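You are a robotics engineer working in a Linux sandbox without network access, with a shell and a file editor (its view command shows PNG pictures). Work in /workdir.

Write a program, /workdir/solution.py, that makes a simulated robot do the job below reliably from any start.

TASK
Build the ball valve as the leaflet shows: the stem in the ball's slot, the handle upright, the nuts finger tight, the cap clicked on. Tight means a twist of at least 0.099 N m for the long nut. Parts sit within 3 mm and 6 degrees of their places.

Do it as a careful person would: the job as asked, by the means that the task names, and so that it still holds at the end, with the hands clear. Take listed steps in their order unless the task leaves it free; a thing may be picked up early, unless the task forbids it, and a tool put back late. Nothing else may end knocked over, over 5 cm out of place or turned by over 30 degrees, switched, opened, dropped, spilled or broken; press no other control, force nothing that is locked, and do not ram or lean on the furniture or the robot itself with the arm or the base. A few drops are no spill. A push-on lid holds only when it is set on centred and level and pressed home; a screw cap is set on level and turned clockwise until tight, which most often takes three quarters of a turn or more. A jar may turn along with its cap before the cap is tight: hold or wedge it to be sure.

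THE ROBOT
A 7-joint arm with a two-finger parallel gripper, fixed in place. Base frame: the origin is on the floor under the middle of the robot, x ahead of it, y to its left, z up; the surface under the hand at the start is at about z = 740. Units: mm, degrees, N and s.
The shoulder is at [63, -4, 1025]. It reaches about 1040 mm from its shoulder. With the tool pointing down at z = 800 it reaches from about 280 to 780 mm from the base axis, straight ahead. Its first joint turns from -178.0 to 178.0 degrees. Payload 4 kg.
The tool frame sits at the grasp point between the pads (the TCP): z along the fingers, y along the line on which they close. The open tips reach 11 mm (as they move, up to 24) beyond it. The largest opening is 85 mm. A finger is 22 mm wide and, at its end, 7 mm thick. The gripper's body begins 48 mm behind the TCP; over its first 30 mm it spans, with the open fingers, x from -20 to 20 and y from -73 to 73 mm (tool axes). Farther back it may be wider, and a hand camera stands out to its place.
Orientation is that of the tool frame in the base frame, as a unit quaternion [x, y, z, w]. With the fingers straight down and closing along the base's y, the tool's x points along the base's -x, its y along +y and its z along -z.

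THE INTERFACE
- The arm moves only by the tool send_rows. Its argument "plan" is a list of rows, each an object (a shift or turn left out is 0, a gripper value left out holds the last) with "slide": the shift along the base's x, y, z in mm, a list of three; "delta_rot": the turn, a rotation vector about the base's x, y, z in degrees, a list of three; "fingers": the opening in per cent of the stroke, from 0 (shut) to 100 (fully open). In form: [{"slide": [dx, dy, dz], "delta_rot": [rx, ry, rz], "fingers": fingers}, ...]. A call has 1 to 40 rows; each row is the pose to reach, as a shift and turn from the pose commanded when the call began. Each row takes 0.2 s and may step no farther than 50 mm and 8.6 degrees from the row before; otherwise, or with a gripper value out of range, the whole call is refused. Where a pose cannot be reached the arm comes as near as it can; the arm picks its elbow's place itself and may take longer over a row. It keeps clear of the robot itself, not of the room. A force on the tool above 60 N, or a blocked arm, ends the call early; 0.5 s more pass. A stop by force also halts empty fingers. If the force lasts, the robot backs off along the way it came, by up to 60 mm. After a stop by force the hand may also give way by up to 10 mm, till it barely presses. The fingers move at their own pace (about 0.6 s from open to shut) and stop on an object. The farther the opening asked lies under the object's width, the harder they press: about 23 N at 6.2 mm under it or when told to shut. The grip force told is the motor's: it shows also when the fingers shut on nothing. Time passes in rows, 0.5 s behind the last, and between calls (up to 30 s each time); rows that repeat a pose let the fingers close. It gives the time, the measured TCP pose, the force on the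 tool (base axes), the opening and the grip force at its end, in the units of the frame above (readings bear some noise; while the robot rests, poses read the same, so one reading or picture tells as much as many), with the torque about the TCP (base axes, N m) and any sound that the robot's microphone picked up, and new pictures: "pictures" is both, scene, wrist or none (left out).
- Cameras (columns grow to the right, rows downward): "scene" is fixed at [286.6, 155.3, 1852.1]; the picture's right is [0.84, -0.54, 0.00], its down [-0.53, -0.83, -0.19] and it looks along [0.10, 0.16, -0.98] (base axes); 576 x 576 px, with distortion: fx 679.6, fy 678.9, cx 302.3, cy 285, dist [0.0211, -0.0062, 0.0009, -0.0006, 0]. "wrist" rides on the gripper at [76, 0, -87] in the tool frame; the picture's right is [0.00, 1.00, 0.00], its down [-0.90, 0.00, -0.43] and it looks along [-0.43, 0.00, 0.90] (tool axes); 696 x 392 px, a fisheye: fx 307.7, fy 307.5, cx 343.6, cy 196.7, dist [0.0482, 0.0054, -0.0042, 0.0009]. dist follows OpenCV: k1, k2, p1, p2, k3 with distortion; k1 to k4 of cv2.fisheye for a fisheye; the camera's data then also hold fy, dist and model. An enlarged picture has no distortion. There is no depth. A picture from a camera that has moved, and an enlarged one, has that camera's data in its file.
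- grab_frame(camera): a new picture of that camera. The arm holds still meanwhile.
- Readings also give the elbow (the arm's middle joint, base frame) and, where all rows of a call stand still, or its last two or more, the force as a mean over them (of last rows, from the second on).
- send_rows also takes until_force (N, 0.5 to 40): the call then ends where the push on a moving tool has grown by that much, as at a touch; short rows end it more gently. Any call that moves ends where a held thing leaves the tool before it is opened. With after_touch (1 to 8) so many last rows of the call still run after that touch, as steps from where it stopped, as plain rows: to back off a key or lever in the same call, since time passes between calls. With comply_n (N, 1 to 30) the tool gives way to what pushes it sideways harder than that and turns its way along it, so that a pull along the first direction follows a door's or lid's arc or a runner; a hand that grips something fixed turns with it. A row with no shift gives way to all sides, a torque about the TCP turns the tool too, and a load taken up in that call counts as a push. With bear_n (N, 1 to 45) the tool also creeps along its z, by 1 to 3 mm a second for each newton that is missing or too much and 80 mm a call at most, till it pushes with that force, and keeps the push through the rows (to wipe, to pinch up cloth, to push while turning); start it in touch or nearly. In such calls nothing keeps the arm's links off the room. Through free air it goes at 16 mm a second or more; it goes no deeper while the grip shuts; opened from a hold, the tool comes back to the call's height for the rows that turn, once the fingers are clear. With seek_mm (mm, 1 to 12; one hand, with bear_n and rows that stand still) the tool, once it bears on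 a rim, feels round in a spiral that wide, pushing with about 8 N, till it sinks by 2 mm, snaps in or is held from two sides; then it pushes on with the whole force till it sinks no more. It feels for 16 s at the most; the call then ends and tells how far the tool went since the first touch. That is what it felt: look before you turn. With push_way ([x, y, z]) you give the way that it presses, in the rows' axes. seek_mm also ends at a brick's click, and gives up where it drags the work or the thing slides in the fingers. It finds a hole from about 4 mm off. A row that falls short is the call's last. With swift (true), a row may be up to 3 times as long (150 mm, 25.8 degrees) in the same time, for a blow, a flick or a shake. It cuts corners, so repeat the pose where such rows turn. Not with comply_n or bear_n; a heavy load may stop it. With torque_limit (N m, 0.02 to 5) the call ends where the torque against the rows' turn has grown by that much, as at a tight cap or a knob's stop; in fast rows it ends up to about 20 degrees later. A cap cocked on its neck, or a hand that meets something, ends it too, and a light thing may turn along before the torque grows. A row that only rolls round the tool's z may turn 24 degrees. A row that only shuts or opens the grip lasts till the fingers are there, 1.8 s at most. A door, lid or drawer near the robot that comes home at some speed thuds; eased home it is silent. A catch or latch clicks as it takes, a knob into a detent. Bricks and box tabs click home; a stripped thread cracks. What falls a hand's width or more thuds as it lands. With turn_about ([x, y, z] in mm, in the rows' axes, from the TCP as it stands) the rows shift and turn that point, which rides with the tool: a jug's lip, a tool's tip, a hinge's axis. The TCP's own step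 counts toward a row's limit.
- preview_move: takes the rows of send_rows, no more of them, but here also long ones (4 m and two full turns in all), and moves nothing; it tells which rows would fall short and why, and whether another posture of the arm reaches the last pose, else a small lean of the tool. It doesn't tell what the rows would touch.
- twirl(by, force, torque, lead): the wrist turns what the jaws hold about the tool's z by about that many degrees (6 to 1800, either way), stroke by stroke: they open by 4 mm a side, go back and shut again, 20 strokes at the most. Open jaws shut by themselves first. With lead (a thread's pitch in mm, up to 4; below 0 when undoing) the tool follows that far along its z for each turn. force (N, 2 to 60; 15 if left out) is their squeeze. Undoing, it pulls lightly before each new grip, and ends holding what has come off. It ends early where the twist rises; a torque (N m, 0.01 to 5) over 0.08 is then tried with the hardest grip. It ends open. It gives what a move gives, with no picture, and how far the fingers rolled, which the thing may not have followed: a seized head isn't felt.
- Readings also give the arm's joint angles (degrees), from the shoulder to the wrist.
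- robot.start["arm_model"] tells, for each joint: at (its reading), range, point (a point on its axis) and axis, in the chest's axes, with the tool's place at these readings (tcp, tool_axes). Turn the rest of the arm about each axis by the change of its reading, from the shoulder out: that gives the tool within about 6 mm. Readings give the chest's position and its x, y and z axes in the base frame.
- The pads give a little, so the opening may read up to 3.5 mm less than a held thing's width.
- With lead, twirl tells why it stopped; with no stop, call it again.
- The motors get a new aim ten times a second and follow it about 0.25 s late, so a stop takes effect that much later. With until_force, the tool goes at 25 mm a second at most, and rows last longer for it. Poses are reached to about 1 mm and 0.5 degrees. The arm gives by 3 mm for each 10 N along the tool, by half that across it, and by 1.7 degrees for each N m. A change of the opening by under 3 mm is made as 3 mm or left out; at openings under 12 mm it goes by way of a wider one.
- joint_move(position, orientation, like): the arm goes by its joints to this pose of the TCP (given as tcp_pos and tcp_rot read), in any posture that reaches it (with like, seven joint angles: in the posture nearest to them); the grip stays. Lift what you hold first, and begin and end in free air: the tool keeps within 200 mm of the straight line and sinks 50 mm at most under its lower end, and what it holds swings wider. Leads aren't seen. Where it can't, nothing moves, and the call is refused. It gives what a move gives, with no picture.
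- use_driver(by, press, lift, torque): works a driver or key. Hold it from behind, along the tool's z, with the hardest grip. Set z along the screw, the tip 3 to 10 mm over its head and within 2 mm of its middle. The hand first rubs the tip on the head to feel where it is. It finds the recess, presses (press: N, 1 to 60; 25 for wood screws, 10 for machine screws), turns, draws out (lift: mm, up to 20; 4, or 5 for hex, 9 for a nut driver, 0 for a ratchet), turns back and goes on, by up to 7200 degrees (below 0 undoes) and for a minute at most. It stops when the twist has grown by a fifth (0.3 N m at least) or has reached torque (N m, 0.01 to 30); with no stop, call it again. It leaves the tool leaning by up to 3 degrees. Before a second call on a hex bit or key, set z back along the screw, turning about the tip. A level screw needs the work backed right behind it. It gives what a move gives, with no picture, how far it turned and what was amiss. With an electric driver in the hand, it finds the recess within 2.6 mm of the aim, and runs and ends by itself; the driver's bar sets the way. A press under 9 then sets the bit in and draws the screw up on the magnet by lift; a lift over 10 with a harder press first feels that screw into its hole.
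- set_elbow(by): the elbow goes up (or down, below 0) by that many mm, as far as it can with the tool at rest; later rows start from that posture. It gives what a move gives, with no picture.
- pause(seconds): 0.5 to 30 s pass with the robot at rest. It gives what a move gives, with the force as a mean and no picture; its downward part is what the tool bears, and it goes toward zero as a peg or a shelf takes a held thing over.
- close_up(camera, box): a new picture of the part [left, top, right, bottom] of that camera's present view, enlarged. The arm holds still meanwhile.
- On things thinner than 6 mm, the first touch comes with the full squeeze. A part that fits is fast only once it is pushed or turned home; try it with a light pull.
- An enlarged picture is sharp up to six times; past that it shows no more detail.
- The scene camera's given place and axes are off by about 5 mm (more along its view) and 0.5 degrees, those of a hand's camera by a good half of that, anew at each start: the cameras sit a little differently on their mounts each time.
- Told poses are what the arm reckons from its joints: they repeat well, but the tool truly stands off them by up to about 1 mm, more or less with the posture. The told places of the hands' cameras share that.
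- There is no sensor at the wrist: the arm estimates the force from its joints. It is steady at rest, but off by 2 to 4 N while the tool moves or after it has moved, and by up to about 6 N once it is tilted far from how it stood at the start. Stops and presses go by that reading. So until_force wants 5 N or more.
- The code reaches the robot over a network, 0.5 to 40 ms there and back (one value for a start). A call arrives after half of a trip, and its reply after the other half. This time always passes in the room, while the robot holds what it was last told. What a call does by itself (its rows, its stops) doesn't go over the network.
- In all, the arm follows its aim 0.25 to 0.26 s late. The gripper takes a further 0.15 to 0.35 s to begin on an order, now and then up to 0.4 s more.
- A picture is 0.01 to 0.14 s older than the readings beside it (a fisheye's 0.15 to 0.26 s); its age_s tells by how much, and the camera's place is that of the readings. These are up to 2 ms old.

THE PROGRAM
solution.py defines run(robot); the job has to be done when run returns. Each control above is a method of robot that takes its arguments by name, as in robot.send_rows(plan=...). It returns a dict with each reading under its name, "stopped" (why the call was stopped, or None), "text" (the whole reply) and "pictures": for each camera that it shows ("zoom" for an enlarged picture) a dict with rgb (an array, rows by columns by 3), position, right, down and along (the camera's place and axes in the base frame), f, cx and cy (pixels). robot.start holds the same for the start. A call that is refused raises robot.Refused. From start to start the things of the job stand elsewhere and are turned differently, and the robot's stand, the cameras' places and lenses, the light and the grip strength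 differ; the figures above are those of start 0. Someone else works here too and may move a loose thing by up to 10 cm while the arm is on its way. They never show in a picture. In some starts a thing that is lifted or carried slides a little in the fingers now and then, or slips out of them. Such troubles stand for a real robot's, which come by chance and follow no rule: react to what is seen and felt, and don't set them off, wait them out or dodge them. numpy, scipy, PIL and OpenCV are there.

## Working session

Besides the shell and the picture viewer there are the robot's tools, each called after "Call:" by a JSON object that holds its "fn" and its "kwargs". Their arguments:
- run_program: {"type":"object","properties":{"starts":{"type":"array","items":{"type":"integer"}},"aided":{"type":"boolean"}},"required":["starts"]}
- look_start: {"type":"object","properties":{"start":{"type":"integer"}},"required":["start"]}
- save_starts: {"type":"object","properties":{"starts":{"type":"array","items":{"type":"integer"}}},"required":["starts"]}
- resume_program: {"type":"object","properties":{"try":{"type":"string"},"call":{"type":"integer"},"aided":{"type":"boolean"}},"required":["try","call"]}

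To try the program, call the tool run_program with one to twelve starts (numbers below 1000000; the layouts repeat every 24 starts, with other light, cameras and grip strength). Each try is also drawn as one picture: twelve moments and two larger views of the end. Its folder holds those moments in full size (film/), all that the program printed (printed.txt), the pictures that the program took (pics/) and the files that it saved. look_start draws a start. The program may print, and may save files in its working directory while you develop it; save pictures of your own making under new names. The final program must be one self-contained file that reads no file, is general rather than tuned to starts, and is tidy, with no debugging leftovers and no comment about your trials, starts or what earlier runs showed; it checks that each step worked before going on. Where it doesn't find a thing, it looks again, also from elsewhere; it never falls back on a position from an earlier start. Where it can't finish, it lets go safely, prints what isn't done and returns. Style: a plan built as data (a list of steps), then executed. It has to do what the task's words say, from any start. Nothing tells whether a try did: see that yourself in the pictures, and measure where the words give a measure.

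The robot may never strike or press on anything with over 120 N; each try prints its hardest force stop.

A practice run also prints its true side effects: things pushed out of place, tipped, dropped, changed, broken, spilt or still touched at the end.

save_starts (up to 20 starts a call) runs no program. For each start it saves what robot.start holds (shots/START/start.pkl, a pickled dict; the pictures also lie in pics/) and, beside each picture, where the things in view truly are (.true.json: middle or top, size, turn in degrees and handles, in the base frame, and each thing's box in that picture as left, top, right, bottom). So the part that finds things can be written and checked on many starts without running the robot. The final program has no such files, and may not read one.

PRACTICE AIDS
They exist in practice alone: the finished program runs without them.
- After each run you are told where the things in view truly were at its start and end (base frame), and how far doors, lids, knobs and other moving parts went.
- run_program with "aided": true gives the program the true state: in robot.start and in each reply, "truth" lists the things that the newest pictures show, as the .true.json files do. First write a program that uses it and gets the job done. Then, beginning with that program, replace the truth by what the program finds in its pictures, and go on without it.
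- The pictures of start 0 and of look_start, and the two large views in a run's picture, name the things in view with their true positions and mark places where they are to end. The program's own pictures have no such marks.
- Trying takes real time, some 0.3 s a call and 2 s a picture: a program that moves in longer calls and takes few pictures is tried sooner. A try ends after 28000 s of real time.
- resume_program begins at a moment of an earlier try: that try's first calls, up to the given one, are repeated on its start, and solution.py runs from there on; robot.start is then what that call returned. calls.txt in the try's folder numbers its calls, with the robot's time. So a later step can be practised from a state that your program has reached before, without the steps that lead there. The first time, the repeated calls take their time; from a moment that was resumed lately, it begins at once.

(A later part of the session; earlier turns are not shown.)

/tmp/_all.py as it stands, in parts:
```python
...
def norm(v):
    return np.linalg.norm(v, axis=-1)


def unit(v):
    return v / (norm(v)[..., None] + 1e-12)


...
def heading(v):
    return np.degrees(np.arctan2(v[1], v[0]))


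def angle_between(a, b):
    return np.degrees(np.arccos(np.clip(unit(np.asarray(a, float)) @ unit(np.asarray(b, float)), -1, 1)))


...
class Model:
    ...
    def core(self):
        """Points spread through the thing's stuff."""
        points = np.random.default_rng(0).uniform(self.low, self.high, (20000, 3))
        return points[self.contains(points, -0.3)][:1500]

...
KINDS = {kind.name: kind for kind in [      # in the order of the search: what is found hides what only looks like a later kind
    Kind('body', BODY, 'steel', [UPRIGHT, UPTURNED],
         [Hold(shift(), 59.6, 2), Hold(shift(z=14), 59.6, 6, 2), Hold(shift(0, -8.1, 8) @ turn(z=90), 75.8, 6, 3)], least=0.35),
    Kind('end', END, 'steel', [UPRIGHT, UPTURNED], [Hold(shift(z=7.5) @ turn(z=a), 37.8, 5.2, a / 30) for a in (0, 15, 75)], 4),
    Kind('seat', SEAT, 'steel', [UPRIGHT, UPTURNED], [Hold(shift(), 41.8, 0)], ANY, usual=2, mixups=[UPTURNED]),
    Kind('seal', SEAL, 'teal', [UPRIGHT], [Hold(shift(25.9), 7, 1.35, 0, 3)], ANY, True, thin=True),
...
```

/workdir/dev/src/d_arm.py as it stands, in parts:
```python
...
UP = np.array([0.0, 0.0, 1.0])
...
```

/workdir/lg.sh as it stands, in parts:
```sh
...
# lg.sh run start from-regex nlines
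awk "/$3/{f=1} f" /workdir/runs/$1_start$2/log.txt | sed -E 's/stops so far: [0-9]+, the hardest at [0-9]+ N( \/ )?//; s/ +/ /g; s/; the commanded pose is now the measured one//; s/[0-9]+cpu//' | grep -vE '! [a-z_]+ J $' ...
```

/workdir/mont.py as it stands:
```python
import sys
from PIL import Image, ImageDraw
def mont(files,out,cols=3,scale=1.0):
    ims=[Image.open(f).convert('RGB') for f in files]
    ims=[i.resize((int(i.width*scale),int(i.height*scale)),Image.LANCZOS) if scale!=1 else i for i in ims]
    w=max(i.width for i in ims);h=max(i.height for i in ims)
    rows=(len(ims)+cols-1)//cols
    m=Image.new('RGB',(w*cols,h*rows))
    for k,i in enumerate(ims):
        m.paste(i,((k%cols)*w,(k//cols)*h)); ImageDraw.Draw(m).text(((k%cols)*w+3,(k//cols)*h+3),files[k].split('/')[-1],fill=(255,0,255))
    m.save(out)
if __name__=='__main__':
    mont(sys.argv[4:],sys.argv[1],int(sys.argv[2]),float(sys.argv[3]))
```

```bash
cd /workdir; for s in 73 74 76 77 78 80 81 83; do echo "--- $s"; grep -E "SETBACK|held thing left|thud" runs/039_start$s/log.txt | grep -v "pick SETBACK" | sed -E 's/stops so far: [0-9]+, the hardest at [0-9]+ N( \/ )?//; s/ +/ /g; s/; the commanded pose is now the measured one//' | cut -c1-130 | head -22; done
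```

```text
--- 73
[77 139s] ! send_rows stopped in row 3: the held thing left the tool J 
[85 153s] ! send_rows stopped in row 2: the held thing left the tool J 
[143 240s] ! send_rows stopped in row 5: the held thing left the tool J 
[143 240s] SETBACK the ball slipped out of the fingers
[245 398s] ! send_rows stopped in row 2: the held thing left the tool J 
[245 398s] SETBACK the stem slipped out of the fingers
[318 489s] ! send_rows heard: thud / stopped in row 10: the held thing left the tool J 
[318 489s] SETBACK the seal slipped out of the fingers
[445 704s] ! send_rows stopped in row 4: the held thing left the tool J 
[469 751s] ! send_rows stopped in row 3: the held thing left the tool J 
[476 760s] SETBACK the fingers did not get hold of the washer
[595 948s] SETBACK the fingers did not get hold of the washer
[1037 2440s] click 15 thud snap [ 0.9 -71.5 62. ] [4.6 1.49 0.9 ] 18.4
--- 74
[74 136s] ! send_rows stopped in row 4: the held thing left the tool J 
[81 148s] ! send_rows stopped in row 3: the held thing left the tool J 
[318 473s] ! send_rows stopped in row 2: the held thing left the tool J 
[325 485s] ! send_rows stopped in row 4: the held thing left the tool J 
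[351 528s] SETBACK the fingers did not get hold of the washer
[440 673s] ! send_rows stopped in row 2: the held thing left the tool J 
[442 675s] SETBACK the fingers did not get hold of the washer
[455 704s] ! send_rows stopped in row 2: the held thing left the tool J 
[462 712s] SETBACK the fingers did not get hold of the washer
[478 742s] SETBACK the fingers did not get hold of the washer
[492 774s] ! send_rows stopped in row 3: the held thing left the tool J 
[541 856s] SETBACK the fingers did not get hold of the washer
[558 888s] ! send_rows stopped in row 3: the held thing left the tool J 
[561 892s] SETBACK the fingers did not get hold of the washer
[691 1300s] SETBACK the nut has been moved
[772 1613s] SETBACK the nut has been moved
[781 1624s] SETBACK the nut has been moved
[790 1637s] SETBACK the nut has been moved
[799 1648s] SETBACK the nut has been moved
[808 1661s] SETBACK the nut has been moved
[817 1672s] SETBACK the nut has been moved
[826 1683s] SETBACK the nut has been moved
--- 76
[74 139s] ! send_rows stopped in row 2: the held thing left the tool J 
[81 152s] ! send_rows stopped in row 4: the held thing left the tool J 
[326 504s] ! send_rows stopped in row 2: the held thing left the tool J 
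[335 518s] ! send_rows stopped in row 4: the held thing left the tool J 
[353 557s] ! send_rows stopped in row 3: the held thing left the tool J 
[360 565s] SETBACK the fingers did not get hold of the washer
[376 598s] SETBACK the fingers did not get hold of the washer
[427 664s] SETBACK the washer has slid in the fingers
--- 77
[73 139s] ! send_rows stopped in row 4: the held thing left the tool J 
[83 155s] ! send_rows stopped in row 1: the held thing left the tool J 
[208 349s] SETBACK the fingers did not get hold of the stem
[221 366s] ! send_rows stopped in row 1: the held thing left the tool J 
[285 455s] SETBACK something lies where the seal was to be put down
[366 567s] ! send_rows stopped in row 5: the held thing left the tool J 
[372 579s] ! send_rows stopped in row 3: the held thing left the tool J 
--- 78
[83 152s] ! send_rows stopped in row 3: the held thing left the tool J 
[91 167s] ! send_rows stopped in row 3: the held thing left the tool J 
[235 390s] ! send_rows stopped in row 1: the held thing left the tool J 
[337 522s] ! send_rows heard: thud / stopped in row 10: the held thing left the tool J 
[337 522s] SETBACK the end slipped out of the fingers
[378 612s] SETBACK the end cannot be gripped where it lies
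[391 631s] SETBACK the end cannot be gripped where it lies
[403 649s] SETBACK the end cannot be gripped where it lies
[415 667s] SETBACK the end cannot be gripped where it lies
[427 685s] SETBACK the end cannot be gripped where it lies
[439 704s] SETBACK the end cannot be gripped where it lies
[452 724s] SETBACK the end cannot be gripped where it lies
--- 80
[74 138s] ! send_rows stopped in row 4: the held thing left the tool J 
[83 152s] ! send_rows stopped in row 2: the held thing left the tool J 
[208 324s] ! send_rows stopped in row 4: the held thing left the tool J 
[208 324s] SETBACK the body slipped out of the fingers
[235 358s] SETBACK no body was found
[263 455s] SETBACK no body was found
[284 480s] SETBACK no body was found
[307 535s] SETBACK no body was found
[329 593s] SETBACK no body was found
[354 658s] SETBACK no body was found
[376 713s] SETBACK no body was found
--- 81
[74 134s] ! send_rows stopped in row 3: the held thing left the tool J 
[83 148s] ! send_rows stopped in row 2: the held thing left the tool J 
[350 534s] SETBACK the fingers did not get hold of the washer
[648 1364s] ! send_rows heard: thud / stopped in row 7: the held thing left the tool J 
[648 1364s] SETBACK the nut slipped out of the fingers
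[914 2248s] ! send_rows stopped in row 21: the held thing left the tool J 
[914 2248s] SETBACK the handle slipped out of the fingers
[1024 2412s] click 15 thud snap [ 0.3 -71.3 61.8] [ 1.2 -0.5 -1. ] 18.5
--- 83
[80 143s] ! send_rows stopped in row 15: the held thing left the tool J 
[81 146s] SETBACK the seal slipped out of the fingers
[91 162s] ! send_rows stopped in row 4: the held thing left the tool J 
[100 179s] ! send_rows stopped in row 3: the held thing left the tool J 
[276 419s] SETBACK the seal cannot be gripped where it lies
[293 443s] ! send_rows stopped in row 11: the held thing left the tool J 
[293 443s] SETBACK the seal slipped out of the fingers
[328 496s] ! send_rows heard: thud / stopped in row 6: the held thing left the tool J 
[328 496s] SETBACK the seal slipped out of the fingers
[329 497s] ! send_rows heard: thud J 
[366 548s] SETBACK no seal was found
[398 626s] SETBACK no seal was found
[430 704s] SETBACK no seal was found
[462 782s] SETBACK no seal was found
[494 864s] SETBACK no seal was found
```

```bash
cd /workdir; python3 mont.py /tmp/a.png 3 0.5 runs/039_start74/s125.jpg runs/039_start74/s126.jpg runs/039_start74/s129.jpg runs/039_start80/s032.jpg runs/039_start80/s033.jpg runs/039_start83/s052.jpg; ls runs/039_start80 | head -30; ls runs/039_start80/film
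```

```text
calls.txt
film
film.png
k001_measure.pkl
k003_line_up.pkl
k004_line_up.pkl
k005_inspect.pkl
k007_measure.pkl
k009_line_up.pkl
k010_line_up.pkl
k011_inspect.pkl
k013_measure.pkl
k022_measure.pkl
k025_line_up.pkl
k026_line_up.pkl
k028_inspect.pkl
k030_measure.pkl
log.txt
pics
printed.txt
s000.jpg
s001.jpg
s002.jpg
s003.jpg
s004.jpg
s005.jpg
s006.jpg
s007.jpg
s008.jpg
s009.jpg
00_0s.png
01_25s.png
02_47s.png
03_103s.png
04_131s.png
05_165s.png
06_206s.png
07_255s.png
08_321s.png
09_414s.png
10_570s.png
11_743s.png
```

View /tmp/a.png

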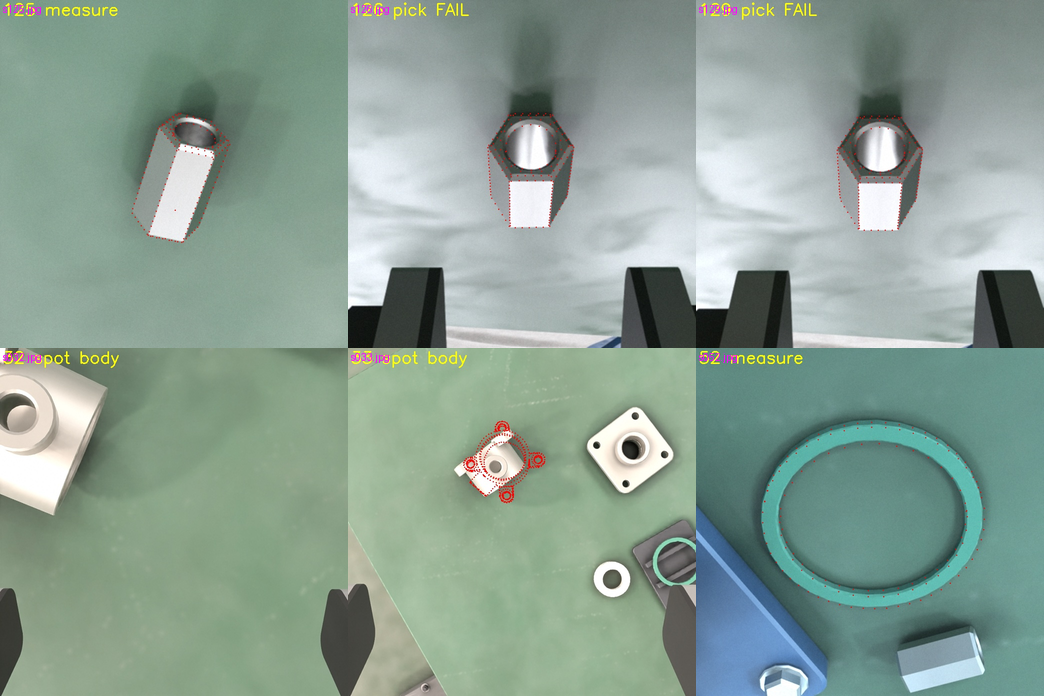

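```bash
cd /workdir/dev; cat t16.py; cat lib.py | head -60; cat ed.py; cat mkx.sh; ls
```

```text
# offline planner test on the surveyed layouts
from lib import *
import sys,time
from multiprocessing import Pool
sv=pickle.load(open('data/sv.pkl','rb'));cal=pickle.load(open('data/cal.pkl','rb'))
class R: pass
def one(n):
    r=R();r.start=load(n)['start'];j=Job(r);F=cal[n][1];b=j.bench=Bench(F);b.leaflet=sv[n][0];line=f'{n}:'
    for k,T in sv[n][1]:
        kind=KINDS[k];rest=max(kind.rests,key=lambda R:kind.upward(T,R)[2]);ax=kind.upward(T,rest)
        T=placed(turn(*unit(np.cross(ax,UP))*angle_between(ax,UP))@T,b.ground(T[:3,3])+UP*(rest[2,3]+8*(k=='seal' or (k=='washer' and 46<apply(inv(F),T[:3,3])[1]<83 and abs(wrap(apply(inv(F),T[:3,3])[0]-160,50))<4))));b.loose.append(Thing(kind,T))
    t0=time.time()
    for title,a,*d in PLAN:
        if a is not Job.build: continue
        p=d[0];th=[t for t in b.loose if t.kind.name==p.kind][0];t=time.time()
        if p.kind=='seat': th.pose=placed(p.goal,th.place)
        if p.kind=='ball': th.pose=th.pose@turn(z=37*n)
        line+=' '+p.kind
        for _ in range(3):
            r=j.plan_fit(th,p);tl=lambda T:f'{np.degrees(np.arctan2(-T[2,0],-T[2,2])):.0f}'
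            if r: line+=f'({tl(r[0].pose)},{r[0].opening-r[0].hold.width:.0f})';break
            r=j.plan_aside(th,p)
            if not r: line+='!!!';break
            line+=f'[{tl(r[0].pose)}>{tl(r[1]@inv(r[0].carry))},{r[0].opening-r[0].hold.width:.0f}]';th.pose=r[1]
        if time.time()-t>8: line+=f'<{time.time()-t:.0f}s>'
        b.loose.remove(th);b.built.append(Thing(th.kind,F@p.goal))
    print(line.replace('(0,10)','').replace('(-0,10)',''),round(time.time()-t0),flush=True)
if __name__=='__main__': Pool(2).map(one,list(map(int,sys.argv[1:])) or range(24),1)
import glob,pickle,os
_src=''.join(open(f).read() for f in sorted(glob.glob('/workdir/dev/src/*.py')))
exec(compile(_src,'/tmp/_all.py','exec'));open('/tmp/_all.py','w').write(_src)
np.set_printoptions(precision=2,suppress=True,linewidth=200)
from PIL import Image
def draw(view,items,screens=(),up=1):
    im=np.clip(view.rgb,0,255).astype(np.uint8).copy()
    if up!=1: im=cv2.resize(im,None,fx=up,fy=up,interpolation=cv2.INTER_CUBIC)
    for m,T in items:
        P,uv,n,w=view.trace(m,T,screens)
        for (u,v),ww in zip((uv+.5)*up-.5,w): cv2.circle(im,(int(u*16),int(v*16)),14,(255,0,0) if ww>.55 else (255,0,255),-1,cv2.LINE_AA,4)
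    return im
def grid(ims,out='/tmp/a.png',cols=3,s=1):
    ims=[cv2.resize(i,None,fx=s,fy=s,interpolation=cv2.INTER_AREA) if s!=1 else i for i in ims]
    h=max(i.shape[0] for i in ims);w=max(i.shape[1] for i in ims);rows=(len(ims)+cols-1)//cols
    m=np.zeros((h*rows,w*cols,3),np.uint8)
    for k,i in enumerate(ims): m[k//cols*h:k//cols*h+i.shape[0],k%cols*w:k%cols*w+i.shape[1]]=i
    Image.fromarray(m).save(out)
def T6(x): return shift(*x[:3])@turn(*x[3:])
def load(n):
    D=pickle.load(open(f'/workdir/dev/data/g{n}.pkl','rb'));U=[]
    for t in D['truth']:
        if not any(u['name']==t['name'] and norm(np.subtract(u['centre'],t['centre']))<4 for u in U): U.append(t)
    D['truth']=U;return D
class _R: pass
def unpack(f):
    """a k*.pkl -> dict with job, views"""
    d=pickle.load(open(f,'rb'));S=d['state'];r=_R();r.start=pickle.load(open(os.path.dirname(f)+'/start.pkl','rb'));j=Job(r);j.arm.mount=S['mount']
    F,L,lo,bu=S['bench'];b=j.bench=Bench(F);b.leaflet=L;b.loose=[Thing(KINDS[k],T) for k,T in lo];b.built=[Thing(KINDS[k],T) for k,T in bu]
    if S['held']: j.held=Thing(KINDS[S['held'][0]],S['held'][1])
    d['views']=[View(dict(p,rgb=cv2.imdecode(p['rgb'],1)),S['mount'],[(gripper(int(np.clip(round(o),0,85))),T)]) for p,T,o in d['views']];d['job']=j
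    return d
def P(f): return '/workdir/dev/src/'+f+('' if f.endswith('.py') else '.py') if not f.startswith('/') else f
def sub(f,a,b):
    s=open(P(f)).read();assert s.count(a)==1,(f,a,s.count(a));open(P(f),'w').write(s.replace(a,b))
def cut(f,a,b,new):
    s=open(P(f)).read();i=s.index(a);j=s.index(b,i+1) if b else len(s);open(P(f),'w').write(s[:i]+new+s[j:])
#!/bin/bash
# mkx.sh eNN.py "dict(...)" -> solution.py running EXP(job)
cd /workdir/dev; cat src/*.py dbg.py $1 > ../solution.py; echo "CFG=dict(${2:-dict()},exp=1)" >> ../solution.py; python3 -m py_compile ../solution.py
ba.py
base.py
data
dbg.py
dump.py
e1.py
e10.py
e11.py
e12.py
e13.py
e14.py
e15.py
e16.py
e17.py
e18.py
e2.py
e20.py
e21.py
e3.py
e4.py
e5.py
e6.py
e7.py
e8.py
e9.py
ed.py
geo0.pkl
geo13.pkl
geo14.pkl
geo4.pkl
lib.py
m0.pkl
m13.pkl
m14.pkl
m4.pkl
mk.sh
mkx.sh
mo13.pkl
mo4.pkl
src
stations.pkl
t1.py
t10.py
t11.py
t12.py
t13.py
t14.py
t15.py
t16.py
t17.py
t18.py
t2.py
t20.py
t21.py
t22.py
t23.py
t24.py
t25.py
t3.py
t4.py
t5.py
t6.py
t7.py
t8.py
t9.py
tri.py
truth.pkl
x.py
```

```bash
cd /workdir/dev; cp -r src /tmp/src_039; cp -r src src_039; cat > t26.py <<'E'
from lib import *
from scipy.spatial import ConvexHull
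for name in ('body','end','stem','handle','cap'):
    k=KINDS[name];m=k.model;c=m.core.mean(0);P=m.points[ConvexHull(m.points).vertices]-c
    rng=np.random.default_rng(0);res=[]
    D=unit(rng.normal(size=(300,3)))
    for it in range(3000):
        S=D@P.T;p=P[S.argmax(1)];g=p-D*(p*D).sum(1)[:,None];D=unit(D-unit(g)*np.minimum(norm(g),1)[:,None]*(0.01 if it<2000 else .002))
    for d in D:
        for r in res:
            if min(angle_between(S[:3,:3]@d,r[0]) for S in k.twins)<6: r[1]+=1;break
        else: res.append([d,1])
    print(name,'com',c,'vol',round(len(m.core)))
    for d,n in sorted(res,key=lambda r:-r[1]): print('   up',-d,'tip',round(angle_between(-d,UP)),'az',round(heading(-d)),'h',round((P@d).max(),1),n/3)
E
python3 t26.py
```

```text
body com [ 0.56 -4.59  2.94] vol 1500
   up [ 0. -0. -1.] tip 180 az -21 h 20.9 33.0
   up [ 0. -0.  1.] tip 0 az -84 h 24.8 19.333333333333332
   up [0.98 0.   0.2 ] tip 78 az 0 h 34.7 14.333333333333334
   up [-0.98 -0.    0.2 ] tip 78 az -180 h 33.6 11.666666666666666
   up [-0.   -0.98  0.2 ] tip 78 az -90 h 38.6 9.666666666666666
   up [0.66 0.59 0.47] tip 62 az 42 h 35.7 5.666666666666667
   up [-0.66  0.58  0.47] tip 62 az 138 h 34.9 3.0
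   up [-0.  1.  0.] tip 90 az 90 h 41.4 1.3333333333333333
   up [ 0.45 -0.78  0.45] tip 64 az -60 h 41.5 0.6666666666666666
   up [0.5  0.59 0.63] tip 51 az 50 h 36.3 0.6666666666666666
   up [-0.78  0.45  0.44] tip 64 az 150 h 35.2 0.3333333333333333
   up [-0.38 -0.82  0.42] tip 65 az -115 h 41.0 0.3333333333333333
end com [ 0.36 -0.51 -3.64] vol 1500
   up [-0.  0. -1.] tip 180 az 125 h 18.4 47.0
   up [ 0. -0.  1.] tip 0 az -58 h 11.1 46.333333333333336
   up [ 1.  0. -0.] tip 90 az 0 h 40.4 6.0
   up [ 0.71  0.71 -0.  ] tip 90 az 45 h 51.5 0.6666666666666666
stem com [ 0.04  0.07 -3.88] vol 1500
   up [ 1.  0. -0.] tip 90 az 0 h 6.1 8.666666666666666
   up [ 0. -1.  0.] tip 90 az -90 h 6.0 8.333333333333334
   up [-0.17  0.98  0.  ] tip 90 az 100 h 6.1 7.0
   up [ 0.17  0.98 -0.  ] tip 90 az 80 h 6.1 7.0
   up [0.98 0.17 0.  ] tip 90 az 10 h 6.1 6.666666666666667
   up [0.79 0.61 0.  ] tip 90 az 38 h 6.1 6.333333333333333
   up [ 0.87 -0.5  -0.  ] tip 90 az -30 h 6.0 6.333333333333333
   up [-0.78  0.63  0.  ] tip 90 az 141 h 6.0 5.666666666666667
   up [-0.34 -0.94  0.  ] tip 90 az -110 h 6.0 5.333333333333333
   up [-0.94 -0.34 -0.  ] tip 90 az -160 h 6.0 5.333333333333333
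   up [ 0.34 -0.94 -0.  ] tip 90 az -70 h 6.0 4.666666666666667
   up [-0.87 -0.5   0.  ] tip 90 az -150 h 6.0 4.333333333333333
   up [-0.94  0.34 -0.  ] tip 90 az 160 h 6.0 4.333333333333333
   up [-0.64  0.77 -0.  ] tip 90 az 130 h 6.1 4.333333333333333
   up [-0.64 -0.77 -0.  ] tip 90 az -130 h 6.0 4.333333333333333
   up [ 0.98 -0.17  0.  ] tip 90 az -10 h 6.1 4.0
   up [ 0.5   0.87 -0.  ] tip 90 az 60 h 6.1 3.6666666666666665
   up [-0.5   0.87  0.  ] tip 90 az 120 h 6.1 3.3333333333333335
   up [-0. -0.  1.] tip 0 az -129 h 24.2 0.3333333333333333
handle com [ 0.04  0.07 -0.02] vol 1500
   up [-0.  0. -1.] tip 180 az 105 h 4.1 78.66666666666667
   up [ 1. -0.  0.] tip 90 az 0 h 9.3 20.0
   up [ 0. -1. -0.] tip 90 az -90 h 34.6 1.0
   up [-0.56  0.    0.83] tip 34 az 180 h 8.1 0.3333333333333333
cap com [ 0.17 -0.08  0.14] vol 1500
   up [ 0.  1. -0.] tip 90 az 90 h 7.9 64.66666666666667
   up [ 0. -0. -1.] tip 180 az 0 h 7.3 18.0
   up [ 0. -0.  1.] tip 0 az -58 h 7.6 15.0
   up [-0.61  0.35 -0.71] tip 135 az 150 h 10.1 1.3333333333333333
   up [0.   0.71 0.71] tip 45 az 90 h 10.5 1.0
```

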